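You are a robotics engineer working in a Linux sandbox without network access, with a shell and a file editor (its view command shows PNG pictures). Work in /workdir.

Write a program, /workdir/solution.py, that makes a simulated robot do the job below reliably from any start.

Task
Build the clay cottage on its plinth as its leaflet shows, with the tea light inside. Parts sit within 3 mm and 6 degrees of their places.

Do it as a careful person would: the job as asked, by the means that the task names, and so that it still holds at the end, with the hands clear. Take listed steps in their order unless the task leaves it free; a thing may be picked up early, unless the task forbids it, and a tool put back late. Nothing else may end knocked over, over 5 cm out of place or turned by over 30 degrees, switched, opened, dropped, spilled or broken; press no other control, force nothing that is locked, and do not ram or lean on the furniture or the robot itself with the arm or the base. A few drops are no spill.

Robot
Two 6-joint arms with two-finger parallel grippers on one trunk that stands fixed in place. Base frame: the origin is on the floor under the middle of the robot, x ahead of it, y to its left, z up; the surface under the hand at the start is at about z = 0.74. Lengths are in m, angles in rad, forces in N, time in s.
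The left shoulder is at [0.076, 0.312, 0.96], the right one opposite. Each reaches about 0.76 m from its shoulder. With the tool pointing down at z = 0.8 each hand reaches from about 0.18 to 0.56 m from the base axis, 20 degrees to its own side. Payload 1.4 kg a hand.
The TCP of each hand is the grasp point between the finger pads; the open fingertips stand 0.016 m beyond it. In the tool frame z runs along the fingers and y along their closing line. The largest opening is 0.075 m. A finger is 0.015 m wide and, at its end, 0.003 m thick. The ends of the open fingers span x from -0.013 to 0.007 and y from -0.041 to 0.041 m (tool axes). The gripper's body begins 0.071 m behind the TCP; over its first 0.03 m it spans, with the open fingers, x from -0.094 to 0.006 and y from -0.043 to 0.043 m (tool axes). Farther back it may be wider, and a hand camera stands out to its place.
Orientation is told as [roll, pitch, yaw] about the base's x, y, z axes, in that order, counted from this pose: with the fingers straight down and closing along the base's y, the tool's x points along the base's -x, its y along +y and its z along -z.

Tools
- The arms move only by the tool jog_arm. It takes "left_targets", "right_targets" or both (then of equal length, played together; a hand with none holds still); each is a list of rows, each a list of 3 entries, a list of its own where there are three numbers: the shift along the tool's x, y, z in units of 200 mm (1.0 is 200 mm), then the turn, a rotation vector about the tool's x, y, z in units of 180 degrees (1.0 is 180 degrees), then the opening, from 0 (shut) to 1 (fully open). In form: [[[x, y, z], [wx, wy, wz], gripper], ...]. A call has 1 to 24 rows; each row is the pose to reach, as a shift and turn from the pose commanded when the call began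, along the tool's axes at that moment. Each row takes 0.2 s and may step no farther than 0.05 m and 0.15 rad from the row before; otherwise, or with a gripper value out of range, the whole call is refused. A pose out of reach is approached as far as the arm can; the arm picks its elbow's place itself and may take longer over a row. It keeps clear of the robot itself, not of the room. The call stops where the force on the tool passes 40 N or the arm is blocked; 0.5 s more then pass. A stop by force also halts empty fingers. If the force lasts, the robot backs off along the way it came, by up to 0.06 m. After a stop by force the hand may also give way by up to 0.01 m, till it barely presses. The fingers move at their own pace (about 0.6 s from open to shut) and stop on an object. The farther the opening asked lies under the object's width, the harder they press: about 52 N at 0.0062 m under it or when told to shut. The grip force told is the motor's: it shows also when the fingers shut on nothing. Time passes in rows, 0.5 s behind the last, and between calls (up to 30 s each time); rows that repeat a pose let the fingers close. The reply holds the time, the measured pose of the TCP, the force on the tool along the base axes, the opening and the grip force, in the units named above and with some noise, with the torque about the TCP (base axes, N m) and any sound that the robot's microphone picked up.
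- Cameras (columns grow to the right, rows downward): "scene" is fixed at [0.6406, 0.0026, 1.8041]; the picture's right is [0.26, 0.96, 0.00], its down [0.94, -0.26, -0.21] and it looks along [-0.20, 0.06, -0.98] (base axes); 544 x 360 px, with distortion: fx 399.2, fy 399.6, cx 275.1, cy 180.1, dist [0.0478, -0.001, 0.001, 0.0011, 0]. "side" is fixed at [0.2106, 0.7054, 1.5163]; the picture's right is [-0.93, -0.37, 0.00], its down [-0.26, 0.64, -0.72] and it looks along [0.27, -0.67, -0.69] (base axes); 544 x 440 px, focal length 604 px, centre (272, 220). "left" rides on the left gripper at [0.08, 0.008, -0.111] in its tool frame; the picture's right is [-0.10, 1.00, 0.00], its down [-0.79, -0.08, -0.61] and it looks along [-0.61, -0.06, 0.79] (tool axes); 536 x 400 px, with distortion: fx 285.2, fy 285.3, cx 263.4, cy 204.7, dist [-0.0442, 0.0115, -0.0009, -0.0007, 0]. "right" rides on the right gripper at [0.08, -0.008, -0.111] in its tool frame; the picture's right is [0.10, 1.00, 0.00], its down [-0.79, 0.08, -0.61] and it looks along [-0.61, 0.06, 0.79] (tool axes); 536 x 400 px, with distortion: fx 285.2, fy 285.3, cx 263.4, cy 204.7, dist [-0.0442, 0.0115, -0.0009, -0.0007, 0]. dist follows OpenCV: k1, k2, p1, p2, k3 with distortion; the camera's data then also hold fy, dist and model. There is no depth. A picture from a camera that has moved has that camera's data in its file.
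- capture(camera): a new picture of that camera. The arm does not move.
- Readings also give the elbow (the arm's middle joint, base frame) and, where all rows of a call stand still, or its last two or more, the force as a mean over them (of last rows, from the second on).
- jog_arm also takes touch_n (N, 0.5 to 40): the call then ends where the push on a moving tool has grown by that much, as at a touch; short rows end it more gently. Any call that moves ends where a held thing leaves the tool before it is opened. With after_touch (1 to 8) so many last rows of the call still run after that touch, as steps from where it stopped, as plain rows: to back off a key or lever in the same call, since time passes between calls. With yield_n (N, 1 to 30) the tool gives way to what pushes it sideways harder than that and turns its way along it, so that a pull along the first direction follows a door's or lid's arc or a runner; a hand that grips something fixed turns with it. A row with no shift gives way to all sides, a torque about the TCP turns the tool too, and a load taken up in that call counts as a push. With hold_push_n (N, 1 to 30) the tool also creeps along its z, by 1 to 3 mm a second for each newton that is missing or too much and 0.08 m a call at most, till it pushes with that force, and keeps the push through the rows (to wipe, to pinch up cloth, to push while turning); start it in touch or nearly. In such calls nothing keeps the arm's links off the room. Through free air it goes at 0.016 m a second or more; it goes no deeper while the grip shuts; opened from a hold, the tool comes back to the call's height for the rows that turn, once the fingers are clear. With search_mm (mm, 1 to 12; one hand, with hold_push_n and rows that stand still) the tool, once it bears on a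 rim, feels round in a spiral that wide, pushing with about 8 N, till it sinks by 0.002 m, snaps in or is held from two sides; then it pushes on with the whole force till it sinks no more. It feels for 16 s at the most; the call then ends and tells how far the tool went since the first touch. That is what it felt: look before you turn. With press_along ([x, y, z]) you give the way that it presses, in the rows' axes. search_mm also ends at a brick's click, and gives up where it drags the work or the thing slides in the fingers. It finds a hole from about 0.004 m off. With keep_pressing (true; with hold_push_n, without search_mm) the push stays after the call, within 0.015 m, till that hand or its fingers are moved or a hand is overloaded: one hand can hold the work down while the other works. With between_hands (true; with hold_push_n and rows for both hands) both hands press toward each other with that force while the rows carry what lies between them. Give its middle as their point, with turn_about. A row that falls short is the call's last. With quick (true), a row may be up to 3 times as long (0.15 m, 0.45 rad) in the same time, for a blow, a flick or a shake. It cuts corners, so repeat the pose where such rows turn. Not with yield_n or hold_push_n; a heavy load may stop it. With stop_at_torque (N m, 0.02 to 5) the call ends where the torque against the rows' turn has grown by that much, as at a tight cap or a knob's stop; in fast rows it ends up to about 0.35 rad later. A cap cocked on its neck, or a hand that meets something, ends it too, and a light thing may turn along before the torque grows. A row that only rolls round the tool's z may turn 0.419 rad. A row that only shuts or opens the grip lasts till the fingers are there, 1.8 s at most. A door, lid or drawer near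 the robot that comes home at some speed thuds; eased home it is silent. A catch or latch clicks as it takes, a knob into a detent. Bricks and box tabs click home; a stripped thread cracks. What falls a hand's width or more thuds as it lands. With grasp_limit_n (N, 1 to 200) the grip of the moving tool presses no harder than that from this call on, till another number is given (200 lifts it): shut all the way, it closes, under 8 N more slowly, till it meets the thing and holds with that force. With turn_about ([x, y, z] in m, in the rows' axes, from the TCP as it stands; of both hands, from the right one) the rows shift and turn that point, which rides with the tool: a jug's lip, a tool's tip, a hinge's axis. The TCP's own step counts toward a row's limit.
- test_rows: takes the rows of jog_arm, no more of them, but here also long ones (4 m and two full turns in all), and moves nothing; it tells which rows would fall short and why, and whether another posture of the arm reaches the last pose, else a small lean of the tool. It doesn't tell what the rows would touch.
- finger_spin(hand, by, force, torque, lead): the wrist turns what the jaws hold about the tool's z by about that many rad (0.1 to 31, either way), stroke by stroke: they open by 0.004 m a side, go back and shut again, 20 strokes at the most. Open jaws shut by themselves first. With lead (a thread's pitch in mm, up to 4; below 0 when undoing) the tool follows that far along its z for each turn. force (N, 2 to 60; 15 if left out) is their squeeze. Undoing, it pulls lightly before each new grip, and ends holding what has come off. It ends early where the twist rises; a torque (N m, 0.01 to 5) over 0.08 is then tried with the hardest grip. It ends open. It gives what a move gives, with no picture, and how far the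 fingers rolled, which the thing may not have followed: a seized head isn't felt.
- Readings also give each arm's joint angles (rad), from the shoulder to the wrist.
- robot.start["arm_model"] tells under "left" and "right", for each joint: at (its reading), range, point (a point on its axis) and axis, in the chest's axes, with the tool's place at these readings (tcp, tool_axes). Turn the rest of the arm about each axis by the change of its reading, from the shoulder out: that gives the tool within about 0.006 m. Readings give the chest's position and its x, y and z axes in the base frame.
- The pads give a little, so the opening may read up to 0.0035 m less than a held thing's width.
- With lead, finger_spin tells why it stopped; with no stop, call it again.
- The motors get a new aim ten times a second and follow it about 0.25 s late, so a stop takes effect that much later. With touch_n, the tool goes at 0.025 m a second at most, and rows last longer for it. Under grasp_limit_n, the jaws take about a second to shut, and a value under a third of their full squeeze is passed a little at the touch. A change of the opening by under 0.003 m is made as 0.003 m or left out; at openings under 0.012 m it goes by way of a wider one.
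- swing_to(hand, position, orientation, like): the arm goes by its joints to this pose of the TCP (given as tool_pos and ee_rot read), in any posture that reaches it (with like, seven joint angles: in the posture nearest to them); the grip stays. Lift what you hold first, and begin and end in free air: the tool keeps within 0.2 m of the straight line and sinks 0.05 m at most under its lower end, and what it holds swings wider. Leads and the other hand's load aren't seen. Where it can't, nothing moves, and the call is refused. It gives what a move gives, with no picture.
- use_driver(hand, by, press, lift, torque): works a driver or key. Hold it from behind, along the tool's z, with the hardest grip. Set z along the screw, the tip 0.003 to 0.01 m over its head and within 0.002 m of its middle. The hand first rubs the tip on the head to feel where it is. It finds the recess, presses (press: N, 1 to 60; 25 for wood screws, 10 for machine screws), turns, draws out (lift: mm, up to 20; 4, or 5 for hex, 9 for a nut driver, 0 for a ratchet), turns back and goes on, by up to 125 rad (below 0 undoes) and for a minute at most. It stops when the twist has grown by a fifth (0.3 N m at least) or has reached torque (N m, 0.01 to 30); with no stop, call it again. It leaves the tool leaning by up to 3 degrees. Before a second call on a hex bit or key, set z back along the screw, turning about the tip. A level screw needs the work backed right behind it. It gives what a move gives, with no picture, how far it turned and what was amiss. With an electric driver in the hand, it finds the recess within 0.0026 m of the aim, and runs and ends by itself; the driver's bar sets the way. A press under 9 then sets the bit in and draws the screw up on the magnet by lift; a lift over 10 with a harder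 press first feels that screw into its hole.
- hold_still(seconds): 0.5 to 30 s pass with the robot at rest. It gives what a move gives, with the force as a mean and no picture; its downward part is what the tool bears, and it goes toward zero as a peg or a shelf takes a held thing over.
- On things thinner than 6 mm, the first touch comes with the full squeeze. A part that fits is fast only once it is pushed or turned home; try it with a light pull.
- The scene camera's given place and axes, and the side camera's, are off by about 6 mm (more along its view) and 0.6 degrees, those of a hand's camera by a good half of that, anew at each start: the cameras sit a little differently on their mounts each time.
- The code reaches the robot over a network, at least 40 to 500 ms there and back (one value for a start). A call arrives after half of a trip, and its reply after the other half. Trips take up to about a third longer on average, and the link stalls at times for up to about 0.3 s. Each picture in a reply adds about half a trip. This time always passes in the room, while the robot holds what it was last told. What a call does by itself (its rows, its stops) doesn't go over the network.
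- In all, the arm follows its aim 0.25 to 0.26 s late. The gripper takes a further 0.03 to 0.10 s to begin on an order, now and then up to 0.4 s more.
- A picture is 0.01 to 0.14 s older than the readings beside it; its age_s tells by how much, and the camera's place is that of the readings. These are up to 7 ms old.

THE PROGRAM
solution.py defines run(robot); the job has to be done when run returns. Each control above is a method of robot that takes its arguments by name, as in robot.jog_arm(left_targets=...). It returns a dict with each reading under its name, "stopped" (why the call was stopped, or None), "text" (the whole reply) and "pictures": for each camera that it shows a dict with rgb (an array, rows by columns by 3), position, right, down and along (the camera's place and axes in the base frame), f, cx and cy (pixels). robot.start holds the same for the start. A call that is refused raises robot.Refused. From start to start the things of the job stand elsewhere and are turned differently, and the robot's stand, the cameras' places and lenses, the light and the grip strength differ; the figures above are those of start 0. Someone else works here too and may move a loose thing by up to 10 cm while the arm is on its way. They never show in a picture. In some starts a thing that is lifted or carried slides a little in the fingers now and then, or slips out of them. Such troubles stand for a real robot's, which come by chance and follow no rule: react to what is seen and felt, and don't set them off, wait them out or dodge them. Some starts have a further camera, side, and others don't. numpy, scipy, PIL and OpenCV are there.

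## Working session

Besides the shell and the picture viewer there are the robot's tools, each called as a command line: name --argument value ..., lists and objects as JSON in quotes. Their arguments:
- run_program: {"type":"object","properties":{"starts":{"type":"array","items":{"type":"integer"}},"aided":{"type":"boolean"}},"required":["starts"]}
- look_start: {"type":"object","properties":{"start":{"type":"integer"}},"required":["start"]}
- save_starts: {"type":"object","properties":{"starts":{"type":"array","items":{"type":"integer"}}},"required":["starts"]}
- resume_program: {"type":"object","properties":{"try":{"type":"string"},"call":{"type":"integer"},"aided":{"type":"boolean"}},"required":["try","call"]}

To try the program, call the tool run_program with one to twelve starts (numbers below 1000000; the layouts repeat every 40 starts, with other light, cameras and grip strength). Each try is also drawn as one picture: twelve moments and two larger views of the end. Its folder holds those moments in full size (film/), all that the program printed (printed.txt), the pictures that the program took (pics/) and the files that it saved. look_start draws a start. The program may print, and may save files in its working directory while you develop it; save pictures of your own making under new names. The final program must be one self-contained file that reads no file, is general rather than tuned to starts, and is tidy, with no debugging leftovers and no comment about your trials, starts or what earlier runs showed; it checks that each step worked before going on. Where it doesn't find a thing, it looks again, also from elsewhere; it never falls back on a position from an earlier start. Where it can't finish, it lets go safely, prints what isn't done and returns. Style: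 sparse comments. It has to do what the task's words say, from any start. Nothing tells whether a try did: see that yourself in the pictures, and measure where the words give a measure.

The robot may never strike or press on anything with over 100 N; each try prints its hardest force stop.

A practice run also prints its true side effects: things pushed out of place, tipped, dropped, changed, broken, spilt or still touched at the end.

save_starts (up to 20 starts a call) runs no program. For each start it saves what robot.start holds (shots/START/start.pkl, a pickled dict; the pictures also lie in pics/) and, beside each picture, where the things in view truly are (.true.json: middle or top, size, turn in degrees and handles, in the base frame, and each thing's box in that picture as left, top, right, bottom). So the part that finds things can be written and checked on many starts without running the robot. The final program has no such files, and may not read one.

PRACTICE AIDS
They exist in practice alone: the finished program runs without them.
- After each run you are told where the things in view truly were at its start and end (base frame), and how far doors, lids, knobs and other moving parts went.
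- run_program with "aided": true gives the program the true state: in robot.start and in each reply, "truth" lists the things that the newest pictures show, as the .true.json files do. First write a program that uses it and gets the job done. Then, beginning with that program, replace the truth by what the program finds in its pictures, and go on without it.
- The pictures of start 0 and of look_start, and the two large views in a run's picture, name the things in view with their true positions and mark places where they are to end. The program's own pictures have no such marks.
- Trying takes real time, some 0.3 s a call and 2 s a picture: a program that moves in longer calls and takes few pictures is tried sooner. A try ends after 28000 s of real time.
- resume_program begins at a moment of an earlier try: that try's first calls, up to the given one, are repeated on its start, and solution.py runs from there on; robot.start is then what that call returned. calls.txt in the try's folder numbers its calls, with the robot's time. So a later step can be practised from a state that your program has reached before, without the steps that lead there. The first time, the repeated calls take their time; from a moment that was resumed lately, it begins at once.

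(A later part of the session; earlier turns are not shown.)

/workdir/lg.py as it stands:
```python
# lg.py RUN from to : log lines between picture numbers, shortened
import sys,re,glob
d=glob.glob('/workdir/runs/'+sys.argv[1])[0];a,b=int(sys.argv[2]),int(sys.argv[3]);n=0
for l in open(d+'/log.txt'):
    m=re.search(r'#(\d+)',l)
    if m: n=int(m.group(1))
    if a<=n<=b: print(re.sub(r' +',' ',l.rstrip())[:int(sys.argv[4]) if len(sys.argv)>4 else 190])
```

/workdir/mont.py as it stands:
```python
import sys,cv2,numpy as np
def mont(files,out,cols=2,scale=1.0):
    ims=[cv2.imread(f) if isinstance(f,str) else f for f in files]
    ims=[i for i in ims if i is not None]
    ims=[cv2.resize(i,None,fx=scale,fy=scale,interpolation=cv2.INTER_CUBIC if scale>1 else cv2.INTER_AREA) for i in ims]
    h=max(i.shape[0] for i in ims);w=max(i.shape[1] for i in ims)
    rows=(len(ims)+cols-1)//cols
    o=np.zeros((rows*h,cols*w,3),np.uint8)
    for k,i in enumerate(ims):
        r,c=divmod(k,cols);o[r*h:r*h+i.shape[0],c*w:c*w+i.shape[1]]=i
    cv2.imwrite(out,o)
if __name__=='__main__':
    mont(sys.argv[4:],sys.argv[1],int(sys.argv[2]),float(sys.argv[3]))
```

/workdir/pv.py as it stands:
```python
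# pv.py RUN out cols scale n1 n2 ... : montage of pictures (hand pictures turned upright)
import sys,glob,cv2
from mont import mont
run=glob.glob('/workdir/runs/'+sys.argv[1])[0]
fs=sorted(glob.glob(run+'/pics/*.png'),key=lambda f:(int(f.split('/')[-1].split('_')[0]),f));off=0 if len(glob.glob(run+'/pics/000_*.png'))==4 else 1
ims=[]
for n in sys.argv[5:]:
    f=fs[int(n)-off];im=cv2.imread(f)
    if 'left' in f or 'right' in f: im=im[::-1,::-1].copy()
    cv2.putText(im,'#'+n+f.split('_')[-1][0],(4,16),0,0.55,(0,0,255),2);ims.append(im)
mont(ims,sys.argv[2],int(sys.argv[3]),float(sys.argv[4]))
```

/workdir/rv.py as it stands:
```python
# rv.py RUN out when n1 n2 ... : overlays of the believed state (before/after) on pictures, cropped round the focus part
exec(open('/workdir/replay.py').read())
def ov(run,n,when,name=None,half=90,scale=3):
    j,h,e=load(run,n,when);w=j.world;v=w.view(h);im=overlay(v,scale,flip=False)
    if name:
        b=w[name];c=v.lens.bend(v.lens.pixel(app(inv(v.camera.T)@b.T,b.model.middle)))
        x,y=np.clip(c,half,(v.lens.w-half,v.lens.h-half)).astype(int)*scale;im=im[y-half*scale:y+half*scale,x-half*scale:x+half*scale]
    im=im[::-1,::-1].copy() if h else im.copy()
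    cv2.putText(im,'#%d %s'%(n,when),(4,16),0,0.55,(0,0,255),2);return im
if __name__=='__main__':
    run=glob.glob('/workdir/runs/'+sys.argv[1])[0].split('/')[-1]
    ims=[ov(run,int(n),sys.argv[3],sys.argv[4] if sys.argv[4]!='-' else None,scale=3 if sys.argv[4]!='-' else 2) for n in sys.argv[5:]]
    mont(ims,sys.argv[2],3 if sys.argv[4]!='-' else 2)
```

View /workdir/v/b.png

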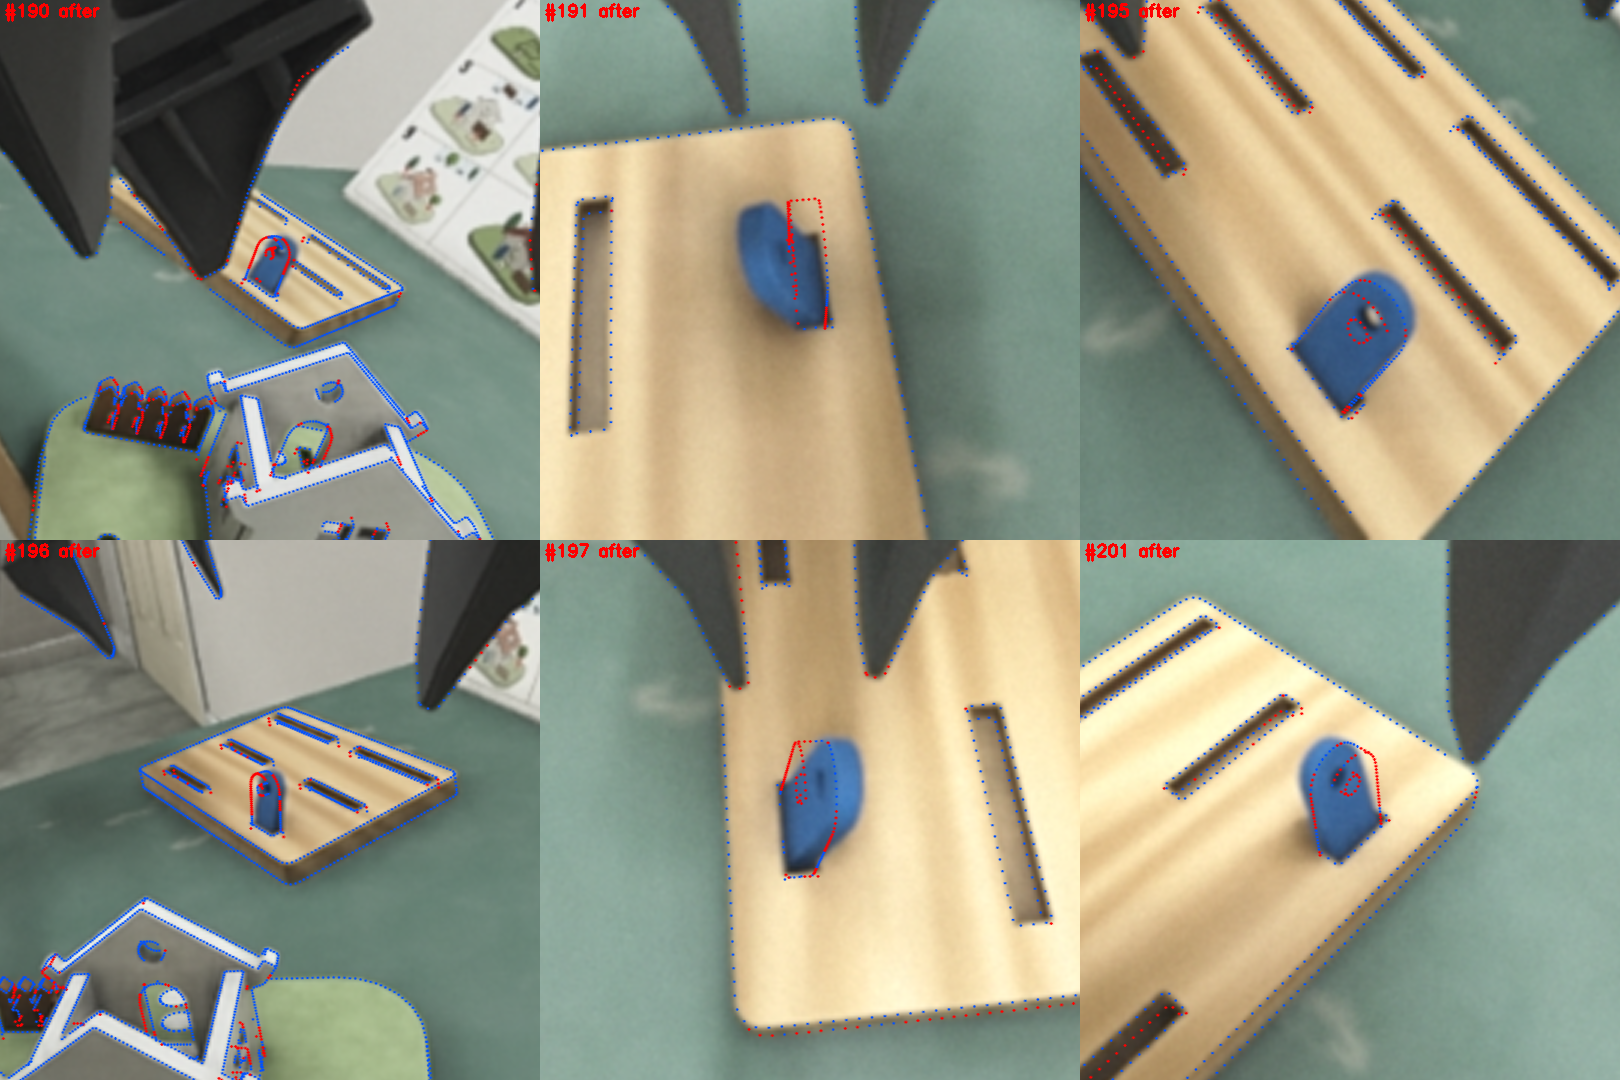

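```bash
cd /workdir && for n in $(grep -n "came down" runs/029_start104/log.txt | cut -d: -f1); do sed -n "$((n-9)),+9p" runs/029_start104/log.txt | cut -c1-190; echo; done; grep -c SLIDE runs/029_start*/log.txt
```

```text
 721   #143 R to[-16.6 -2.5 -13.0 1.1 -0.1 0.6] lag[2.3 1.6 4.8] SB:394/0.81/1.00 door:90/0.87/0.85
 722   #144 R to[3.1 0.8 -0.4 0.1 0.4 0.6] lag[0.1 0.7 3.6] SB:355/0.57/0.96 door:87/0.89/0.83
 724   #145 R to[-1.2 -0.4 0.5 0.1 -0.0 0.1] lag[-0.1  0.4  1.4] SB:368/0.59/0.93 door:83/0.83/0.86
 726   SHUT door [ 0.5 -0.5 -0.4] [-0.9 -0.4  1.1]
 726   gripped 6.0 of 7.0
 729   #146 R  lag[-1.3  0.6 -5.7] door:70/0.85/0.92 MOVED door[-3.2 0.1 0.9 -0.0 1.8 0.2]
 729 PLACE door in hand [-1.6 0.1 -0.5 -0.0 1.6 0.2] pitch 52
 736   #147 L   PL:507/0.94/1.00 door:41/0.00/0.00
 736   #148 R  lag[0.  0.5 2.1] PL:41/0.07/0.69 gW:204/0.14/0.33 door:71/0.95/0.96 r1:371/0.06/0.21 r2:252/0.13/0.09 MOVED PL[-6.9 4.5 -0.0 -0.2 -0.1 -1.1] MOVED door[-1.6 -0.0 -0.1 -0.0 0.7
 746 TROUBLE in place the right hand came down on something

 765   #150 L at[-0.1 0.1 -0.3 -0.2 0.3 0.0]  PL:532/0.88/1.00 gD:317/0.90/1.00
 765   found doorway gable [381.  57. 745.] 57
 765 LOCATE window gable True
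 765   #151 L at[-0.2 -0.2 -0.1 -0.2 0.1 0.2]  PL:532/0.88/1.00 gW:280/0.82/0.98
 765   found window gable [436.  21. 745.] 57
 808   #152 L   PL:504/0.96/1.00 door:57/0.30/0.40
 808 PLACE door in hand [0.0 -0.0 0.0 -0.0 -0.0 -0.0] pitch 50
 810   #153 L   PL:503/0.94/1.00 door:60/0.11/0.01
 810   #154 R  lag[ 1.5  0.3 -2.3] PL:37/0.03/0.71 gW:216/0.13/0.34 door:68/0.97/0.95 r2:227/0.00/0.01 r1:352/0.11/0.19
 820 TROUBLE in place the right hand came down on something

 938   #171 R to[4.8 -0.8 -47.6 0.9 1.2 0.5] lag[2.4 1.6 5.1] PL:278/0.96/1.00 door:131/0.89/1.00
 940   #172 R to[1.8 -0.3 -23.1 0.1 0.6 0.3] lag[0.6 2.9 4.8] PL:258/0.89/0.98 door:129/0.89/0.99
 942   #173 R to[1.1 -0.9 -0.6 0.1 0.6 0.3] lag[1.2 3.  4.3] PL:236/0.75/0.99 door:129/0.98/1.00
 944   SHUT door [-0.2 -0.7  0.3] [-1.2  1.   0.7]
 944   gripped 6.0 of 7.0
 947   #174 R  lag[-0.9  2.  -0.9] PL:327/0.96/0.99 door:56/0.90/0.99 MOVED door[-1.8 -0.1 0.6 -0.1 0.5 0.0]
 947 PLACE door in hand [-1.7 -0.1 -1.0 -0.1 0.9 0.0] pitch 0
 951   #175 L   PL:507/0.96/0.99 fen:103/0.53/0.99 door:50/0.72/0.54
 951   #176 R  lag[-1.7  2.4 -4.5] PL:333/0.80/1.00 door:53/1.00/1.00
 959 TROUBLE in place the right hand came down on something

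runs/029_start104/log.txt:2
runs/029_start116/log.txt:2
runs/029_start148/log.txt:4
runs/029_start42/log.txt:1
runs/029_start44/log.txt:1
runs/029_start46/log.txt:0
runs/029_start48/log.txt:1
runs/029_start50/log.txt:9
runs/029_start76/log.txt:2
runs/029_start81/log.txt:2
runs/029_start94/log.txt:1
runs/029_start97/log.txt:2
```

```bash
cd /workdir && cat summ.py; for s in 104 46 148 44 42; do python3 summ.py 029_start$s | cut -c1-700; done 2>&1 | head -60
```

```text
import sys,re,glob
for d in sorted(glob.glob('/workdir/runs/%s*'%sys.argv[1])):
    out=[];first=None;last=0
    for l in open(d+'/log.txt'):
        w=l.split()
        if len(w)<2: continue
        m=re.search(r'#(\d+)',l)
        if m: last=int(m.group(1))
        if w[1]=='IN': out.append('%s%s'%(w[2],'' if w[4]=='1' else ':'+w[4]))
        elif w[1]=='DONE' and w[-1]!='True': out.append('~')
        elif w[1]=='TROUBLE': out.append('[#%d %s]'%(last,' '.join(w[4:])[4:34]))
        elif w[1] in('SLIDE','FETCH','RELAY','REST','STRAIGHTEN','REFUSED'): out.append(w[1]+'#%d'%last)
        elif w[1]=='TEXT' and w[2]!='None': out.append('STOP#%d'%last)
        elif w[1]=='END': out.append(l.strip())
        elif 'Traceback' in l: out.append('CRASH')
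    print(d.split('/')[-1],' '.join(out))
029_start104 SLIDE#15 [#16 plinth is not where it was] SLIDE#20 tea gD gW w1 w1:3 w2 w2 fen [#148 right hand came down on someth] [#154 right hand came down on someth] REST#157 RELAY#157 door ~ [#176 right hand came down on someth] door r2 RELAY#212 r1 ~ r1 rid chi:2 rnd pop 1774 END real 2946 cpu 523 []
029_start46 tea gW gD w2 w2 w1 w1 door fen r1 ~ STRAIGHTEN#162 STRAIGHTEN#170 r1:2 STRAIGHTEN#191 RELAY#198 r2 ~ STRAIGHTEN#215 r2 STRAIGHTEN#238 REST#238 RELAY#238 r1 ~ r1 rid chi pop rnd STRAIGHTEN#348 STRAIGHTEN#354 chi 2018 END real 2860 cpu 493 []
029_start148 RELAY#15 tea ~ SLIDE#33 [#36 plinth is not where it was] SLIDE#40 tea SLIDE#62 gW gD w2 w2 w1 w1 SLIDE#143 door fen r1:2 FETCH#207 FETCH#213 FETCH#219 RELAY#223 r2 ~ r2 rid chi pop rnd 1790 END real 2675 cpu 462 []
029_start44 SLIDE#15 [#23 tea light is not where it was] tea gW gD w2 w2 w1 w1 door fen r1 r2:2 rid STRAIGHTEN#216 chi rnd pop 1683 END real 2354 cpu 325 []
029_start42 SLIDE#15 [#23 tea light is not where it was] tea gD gW w1 w1 w2 w2 fen door r2 RELAY#172 r1 ~ r1 rid chi pop rnd 1692 END real 2330 cpu 313 []
```

```bash
cd /workdir && python3 lg.py 029_start104 139 182 230; python3 pv.py 029_start104 v/a.png 3 0.9 147 148 149 153 154 175
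```

```text
 676 #139 L at[-0.2 0.4 -0.2 -0.3 0.0 -0.1] lag[ 0.3 -0.3 -3.8] PL:159/0.95/1.00 fen:274/0.83/1.00
 676 DONE fence [-0.2 0.4 -0.2 -0.3 0.0 -0.1] True
 712 #140 L PL:504/0.95/0.99 SB:280/0.94/1.00 door:74/0.95/0.95
 712 GRASP door right cost 2.3 pitch 52 [295. 248. 745.] take [ 7. -0. 39.]
 718 #141 R to[-46.8 -17.5 -58.6 2.0 -0.3 1.9] lag[ 0. -0.2 4.9] SB:394/0.92/1.00 door:61/0.86/0.89
 719 #142 R to[-28.9 -4.8 -28.0 1.7 1.4 2.5] lag[-0.4 -0.9 1.1] SB:420/0.89/0.99 door:99/0.75/0.71 MOVED door[-0.3 0.1 0.3 0.6 0.5 1.9]
 721 #143 R to[-16.6 -2.5 -13.0 1.1 -0.1 0.6] lag[2.3 1.6 4.8] SB:394/0.81/1.00 door:90/0.87/0.85
 722 #144 R to[3.1 0.8 -0.4 0.1 0.4 0.6] lag[0.1 0.7 3.6] SB:355/0.57/0.96 door:87/0.89/0.83
 724 #145 R to[-1.2 -0.4 0.5 0.1 -0.0 0.1] lag[-0.1 0.4 1.4] SB:368/0.59/0.93 door:83/0.83/0.86
 726 SHUT door [ 0.5 -0.5 -0.4] [-0.9 -0.4 1.1]
 726 gripped 6.0 of 7.0
 729 #146 R lag[-1.3 0.6 -5.7] door:70/0.85/0.92 MOVED door[-3.2 0.1 0.9 -0.0 1.8 0.2]
 729 PLACE door in hand [-1.6 0.1 -0.5 -0.0 1.6 0.2] pitch 52
 736 #147 L PL:507/0.94/1.00 door:41/0.00/0.00
 736 #148 R lag[0. 0.5 2.1] PL:41/0.07/0.69 gW:204/0.14/0.33 door:71/0.95/0.96 r1:371/0.06/0.21 r2:252/0.13/0.09 MOVED PL[-6.9 4.5 -0.0 -0.2 -0.1 -1.1] MOVED door[-1.6 -0.0 -0.1 -0.0 0.7 0.1]
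 746 TROUBLE in place the right hand came down on something
 753 LOCATE plinth True
 765 #149 L PL:533/0.87/1.00 MOVED PL[6.8 -4.8 0.2 0.2 0.1 1.2]
 765 found plinth [399. 46. 753.] -123
 765 LOCATE doorway gable True
 765 #150 L at[-0.1 0.1 -0.3 -0.2 0.3 0.0] PL:532/0.88/1.00 gD:317/0.90/1.00
 765 found doorway gable [381. 57. 745.] 57
 765 LOCATE window gable True
 765 #151 L at[-0.2 -0.2 -0.1 -0.2 0.1 0.2] PL:532/0.88/1.00 gW:280/0.82/0.98
 765 found window gable [436. 21. 745.] 57
 808 #152 L PL:504/0.96/1.00 door:57/0.30/0.40
 808 PLACE door in hand [0.0 -0.0 0.0 -0.0 -0.0 -0.0] pitch 50
 810 #153 L PL:503/0.94/1.00 door:60/0.11/0.01
 810 #154 R lag[ 1.5 0.3 -2.3] PL:37/0.03/0.71 gW:216/0.13/0.34 door:68/0.97/0.95 r2:227/0.00/0.01 r1:352/0.11/0.19
 820 TROUBLE in place the right hand came down on something
 828 LOCATE plinth True
 836 #155 L PL:507/0.91/1.00
 836 found plinth [399. 45. 754.] -123
 836 LOCATE doorway gable True
 836 #156 L at[-0.1 0.0 -0.3 -0.2 0.2 0.0] PL:497/0.93/1.00 gD:311/0.83/0.99
 836 found doorway gable [381. 57. 745.] 57
 836 LOCATE window gable True
 836 #157 L at[-0.2 -0.2 -0.1 -0.2 -0.1 0.2] PL:497/0.94/1.00 gW:242/0.75/0.98
 836 found window gable [436. 21. 745.] 57
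 836 REST door
 836 RELAY door
 876 #158 L PL:437/0.98/1.00
 876 PLACE door in hand [0.0 -0.0 0.0 -0.0 -0.0 -0.0] pitch 50
 886 #159 L PL:436/0.97/1.00 door:36/0.92/0.96
 886 #160 R lag[-0. 1.8 -1.4] door:70/0.98/0.92
 892 #161 L PL:440/0.97/0.99 door:49/0.69/0.94
 892 #162 R lag[0.7 1.4 4.1] PL:119/0.98/0.99 door:71/1.00/0.96 MOVED PL[-4.0 -0.7 0.0 -0.1 -0.1 -0.5]
 892 INSERT door 8
 894 #163 L PL:437/0.94/0.99 door:48/0.90/1.00 MOVED PL[3.5 0.1 0.2 -0.0 -0.0 -0.1]
 894 #164 R lag[-0.7 -0.1 1.4] PL:133/0.90/0.99 door:71/1.00/0.97 MOVED PL[-1.7 -0.4 0.2 0.0 -0.1 -0.1]
 897 #165 L PL:443/0.95/1.00 door:50/0.88/1.00 MOVED PL[1.7 0.2 0.0 0.0 0.0 0.0]
 897 #166 R lag[0.1 1.5 1.2] PL:121/0.78/1.00 door:70/0.90/0.98
 897 FEEL door 0/1/0 (2.4 -1.2 7.5 t-0.2 l0.3) (-3.4 0.9 0.3 t0.7 l-0.1) seen (-3.7 1.2 1.7 t0.8 l-0.4) pl 3.6
 897 IN door 8 1
 900 OPEN door [-0.2 -0.3 0.2] [-0.2 -0.6 0.1]
 902 #167 L PL:441/0.97/1.00 door:109/0.99/1.00
 902 #168 R to[-66.5 2.3 -49.2 0.9 0.6 -1.4] lag[-1.3 0.3 -2.5] door:23/1.00/1.00
 902 DONE door [-91.1 -55.5 -6.1 1.0 1.5 -49.2] False
 929 #169 L PL:508/0.96/0.99 fen:108/0.51/0.97 door:101/0.94/1.00
 929 GRASP door right cost 0.8 pitch 1 [268. 85. 741.] take [ 0. 0. 38.]
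 936 #170 R to[12.6 -5.4 -80.7 1.3 2.4 1.4] lag[-0.1 -0.4 2.3] door:127/0.82/1.00 PL:262/0.14/0.99 gD:177/0.17/0.99
 938 #171 R to[4.8 -0.8 -47.6 0.9 1.2 0.5] lag[2.4 1.6 5.1] PL:278/0.96/1.00 door:131/0.89/1.00
 940 #172 R to[1.8 -0.3 -23.1 0.1 0.6 0.3] lag[0.6 2.9 4.8] PL:258/0.89/0.98 door:129/0.89/0.99
 942 #173 R to[1.1 -0.9 -0.6 0.1 0.6 0.3] lag[1.2 3. 4.3] PL:236/0.75/0.99 door:129/0.98/1.00
 944 SHUT door [-0.2 -0.7 0.3] [-1.2 1. 0.7]
 944 gripped 6.0 of 7.0
 947 #174 R lag[-0.9 2. -0.9] PL:327/0.96/0.99 door:56/0.90/0.99 MOVED door[-1.8 -0.1 0.6 -0.1 0.5 0.0]
 947 PLACE door in hand [-1.7 -0.1 -1.0 -0.1 0.9 0.0] pitch 0
 951 #175 L PL:507/0.96/0.99 fen:103/0.53/0.99 door:50/0.72/0.54
 951 #176 R lag[-1.7 2.4 -4.5] PL:333/0.80/1.00 door:53/1.00/1.00
 959 TROUBLE in place the right hand came down on something
 964 LOCATE plinth True
 975 #177 L PL:499/0.89/1.00
 975 found plinth [398. 45. 753.] -124
 975 LOCATE doorway gable True
 987 #178 L at[-0.3 -0.1 -0.3 -0.1 -0.1 -0.1] PL:415/0.91/0.99 gD:245/0.86/1.00
 987 found doorway gable [381. 56. 745.] 56
 987 LOCATE window gable True
 987 #179 L at[-0.3 -0.3 -0.2 -0.2 -0.3 0.4] PL:399/0.91/1.00 gW:292/0.83/0.98
 987 found window gable [435. 20. 745.] 57
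 998 #180 L at[9.0 14.4 75.1 4.7 -2.5 -0.2] PL:496/0.85/0.99 door:50/0.96/0.98
 998 PLACE door in hand [0.1 0.0 -0.1 0.0 -0.2 -0.0] pitch -1
1000 #181 L PL:496/0.90/1.00 door:48/0.74/0.87
1000 #182 R lag[ 1.5 0.7 -4.1] PL:296/0.79/1.00 door:54/1.00/1.00 MOVED door[-0.8 0.0 -1.4 -0.0 -0.2 0.0]
```

View /workdir/v/a.png

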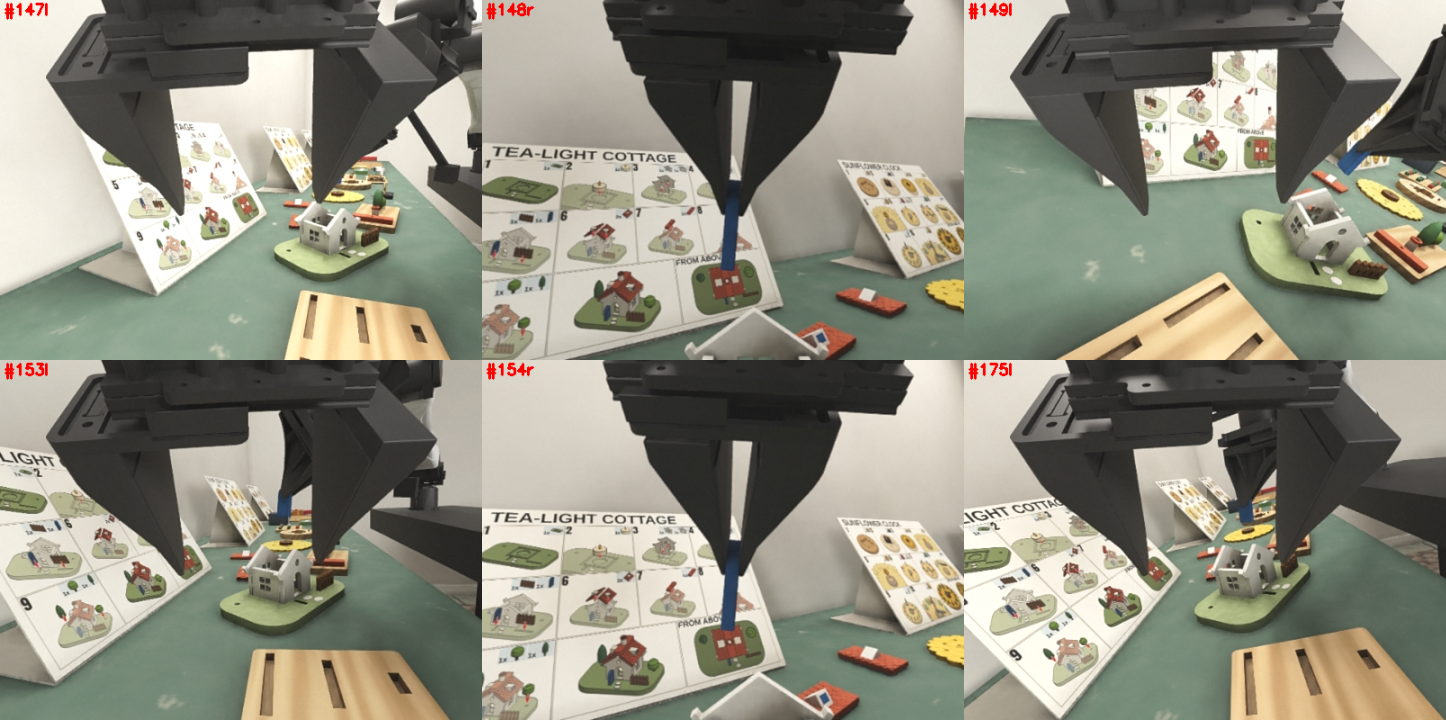

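```bash
cd /workdir && cat src/d_world.py; python3 rv.py 029_start104 v/b.png after - 153 154 175 176
```

```text
# ---------------------------------------------------------------- what is known, and how well

def spread(shift, angle):
    """Six standard deviations from millimetres and degrees, each one number or three."""
    return np.r_[np.ones(3) * shift * MM, np.ones(3) * angle * DEG]


class Filter:
    """The joint covariance of all errors. Each owner folds corrections into its own values."""

    def __init__(self):
        self.P = np.zeros((0, 0))
        self.owners = []

    def allot(self, owner, sd):
        first = len(self.P)
        self.P = np.pad(self.P, (0, len(sd)))
        self.P[first:, first:] = np.diag(np.square(sd))
        self.owners.append(owner)
        return slice(first, len(self.P))

    def fade(self, at, keep, sd):
        self.P[at] *= np.reshape(keep, (-1, 1))
        self.P[:, at] *= keep
        self.P[at, at] += np.diag(np.square(sd))

    def update(self, D, information, pull):
        PD = self.P @ D.T
        gain = PD @ np.linalg.inv(np.eye(len(D)) + information @ D @ PD)
        self.P -= gain @ information @ PD.T
        self.P = (self.P + self.P.T) / 2
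        step = gain @ pull
        for owner in self.owners:
            owner.correct(step[owner.at])

    def state(self):
        return self.P.copy(), [dict(vars(owner)) for owner in self.owners]

    def restore(self, state):
        self.P = state[0].copy()
        for owner, values in zip(self.owners, state[1]):
            vars(owner).update(values)


class Frame:
    """A camera or a body, placed relative to what carries it."""

    def __init__(self, filter, name, model=None):
        self.filter, self.name, self.model = filter, name, model
        self.kind = name.rstrip(' 12')
        self.parent = self.local = self.last_seen = None
        self.at = filter.allot(self, np.zeros(6))

    @property
    def known(self):
        return self.local is not None and (self.parent is None or self.parent.known)

    @property
    def T(self):
        return self.local if self.parent is None else self.parent.T @ self.local

    @property
    def root(self):
        return self.parent.root if isinstance(self.parent, Frame) else self

    def jacobian(self):
        J = np.zeros((6, len(self.filter.P))) if self.parent is None else self.parent.jacobian()
        J[:, self.at] += adjoint(self.T)
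        return J

    def correct(self, step):
        if self.local is not None:
            self.local = self.local @ exp(step)

    def put(self, parent, local, sd):
        self.parent, self.local = parent, local
        self.filter.fade(self.at, 0, np.zeros(6))
        self.loosen(sd)

    def lose(self):
        self.last_seen = self.T[:3, 3] if self.known else self.last_seen
        self.parent = self.local = None

    def hand_to(self, parent, sd):
        self.put(parent, self.T if parent is None else inv(parent.T) @ self.T, sd)

    def loosen(self, sd):
        """Adds doubt along the frame's own axes, or along those of the tool that holds it.

        A held crown can roll any way, whereas a plate stays flat on the pads."""
        A = np.diag(sd)
        if self.model and isinstance(self.parent, Tool):
            flat = (1, 0.5, 1, 0.3, 1, 0.3) if self.kind in PLATES else 1
            A = adjoint(inv(self.local)) * (np.r_[sd[:3], [sd[3:].max()] * 3] if self.kind in TREES else sd * flat)
        if self.kind in ROUND:
            A[5] = 0
        self.filter.P[self.at, self.at] += A @ A.T

    def seen_at(self, T, camera, sd):
        D = adjoint(inv(self.T)) @ (self.jacobian() - camera.jacobian())
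        self.filter.update(D, np.diag(sd ** -2), log(inv(self.T) @ T) / sd ** 2)


class Tool:
    """Where a hand truly is: each joint's reading plus a learnt error and a wandering slack."""

    # Per joint: offset, two terms of the angle, sag under load, play under load, play by direction, slack.
    PRIOR = np.array([[30] * 6, [20, 25, 20, 20, 15, 10], [15, 15, 15, 10, 10, 5], [0, 2, 3, 10, 10, 5],
                      [0, 0, 0, 5, 4, 5], [3, 1, 1, 2, 2, 2], [2, 2, 2.5, 3, 3, 3]]) * 1e-3
    USUAL = np.array([0.2, 0.6, 1.4, 1.1, 1.57, 0])
    USUAL_LOAD = np.array([0, 9.0, 6.0, 0, 0, 0])
    known = True

    def __init__(self, filter, s, reading):
        self.filter, self.s = filter, s
        self.errors = np.zeros_like(self.PRIOR)
        self.at = filter.allot(self, self.PRIOR.ravel())
        self.reading, self.direction = reading, np.zeros(6)
        self.read(reading)

    def terms(self, q, direction):
        load = gravity_torques(self.s, links(self.s, q))
        return np.array([np.ones(6), np.sin(q - self.USUAL), 1 - np.cos(q - self.USUAL), load - self.USUAL_LOAD,
                         np.tanh(load / 0.05), direction, np.ones(6)])

    def read(self, reading):
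        travel = reading - self.reading
        keep = np.exp(-np.abs(travel) / 0.15 - norm(travel) / 0.6 - 0.02)
        self.errors = np.r_[self.errors[:-1], self.errors[-1:] * keep]
        self.filter.fade(slice(self.at.stop - 6, self.at.stop), keep, self.PRIOR[-1] * np.sqrt(1 - keep ** 2))
        self.direction = np.clip(self.direction + travel / 0.005, -1, 1)
        self.reading, self.basis = reading, self.terms(reading, self.direction)
        self.correct(0 * self.PRIOR.ravel())

    def correct(self, step):
        self.errors = self.errors + step.reshape(-1, 6)
        self.q = self.reading + (self.errors * self.basis).sum(0)
        *self.joints, self.T = links(self.s, self.q)

    def jacobian(self):
        axes = np.array([F[:3, :3] @ axis for F, axis in zip(self.joints, joint_axes(self.s))])
        screws = np.c_[np.cross([F[:3, 3] for F in self.joints], axes), axes].T
        J = np.zeros((6, len(self.filter.P)))
        J[:, self.at] = (screws[:, None] * self.basis).reshape(6, -1)
        return J

    def loosen(self, times=3):
        self.filter.fade(slice(self.at.stop - 6, self.at.stop), 1, times * self.PRIOR[-1])

    def solve(self, T):
        """True joint angles for poses, and how far their readings would stay from any limit and from full stretch."""
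        q = solve_joints(self.s, T)
        read = q - self.errors[0] - self.errors[1] * np.sin(q - self.USUAL) - self.errors[2] * (1 - np.cos(q - self.USUAL))
        bend = np.minimum(q, read)[..., 2] - CRANK
        stretch = np.minimum(bend - 0.24, UPPER[3] - read[..., 3] + 0.5 * (bend - 0.6))
        return q, np.min([np.minimum(read - LOWER, UPPER - read).min(-1), stretch, np.sin(read[..., 4]) - 0.3], 0)

    def readings_for(self, postures):
        """What the joints will read as they truly pass through these postures."""
        errors, last, direction, readings = self.errors.copy(), self.q, self.direction, []
        for q in postures:
            errors[-1] *= np.exp(-np.abs(q - last) / 0.15 - norm(q - last) / 0.6)
            direction, last = np.clip(direction + (q - last) / 0.005, -1, 1), q
            readings.append(q - (errors * self.terms(q - self.q + self.reading, direction)).sum(0))
        return np.array(readings)
```

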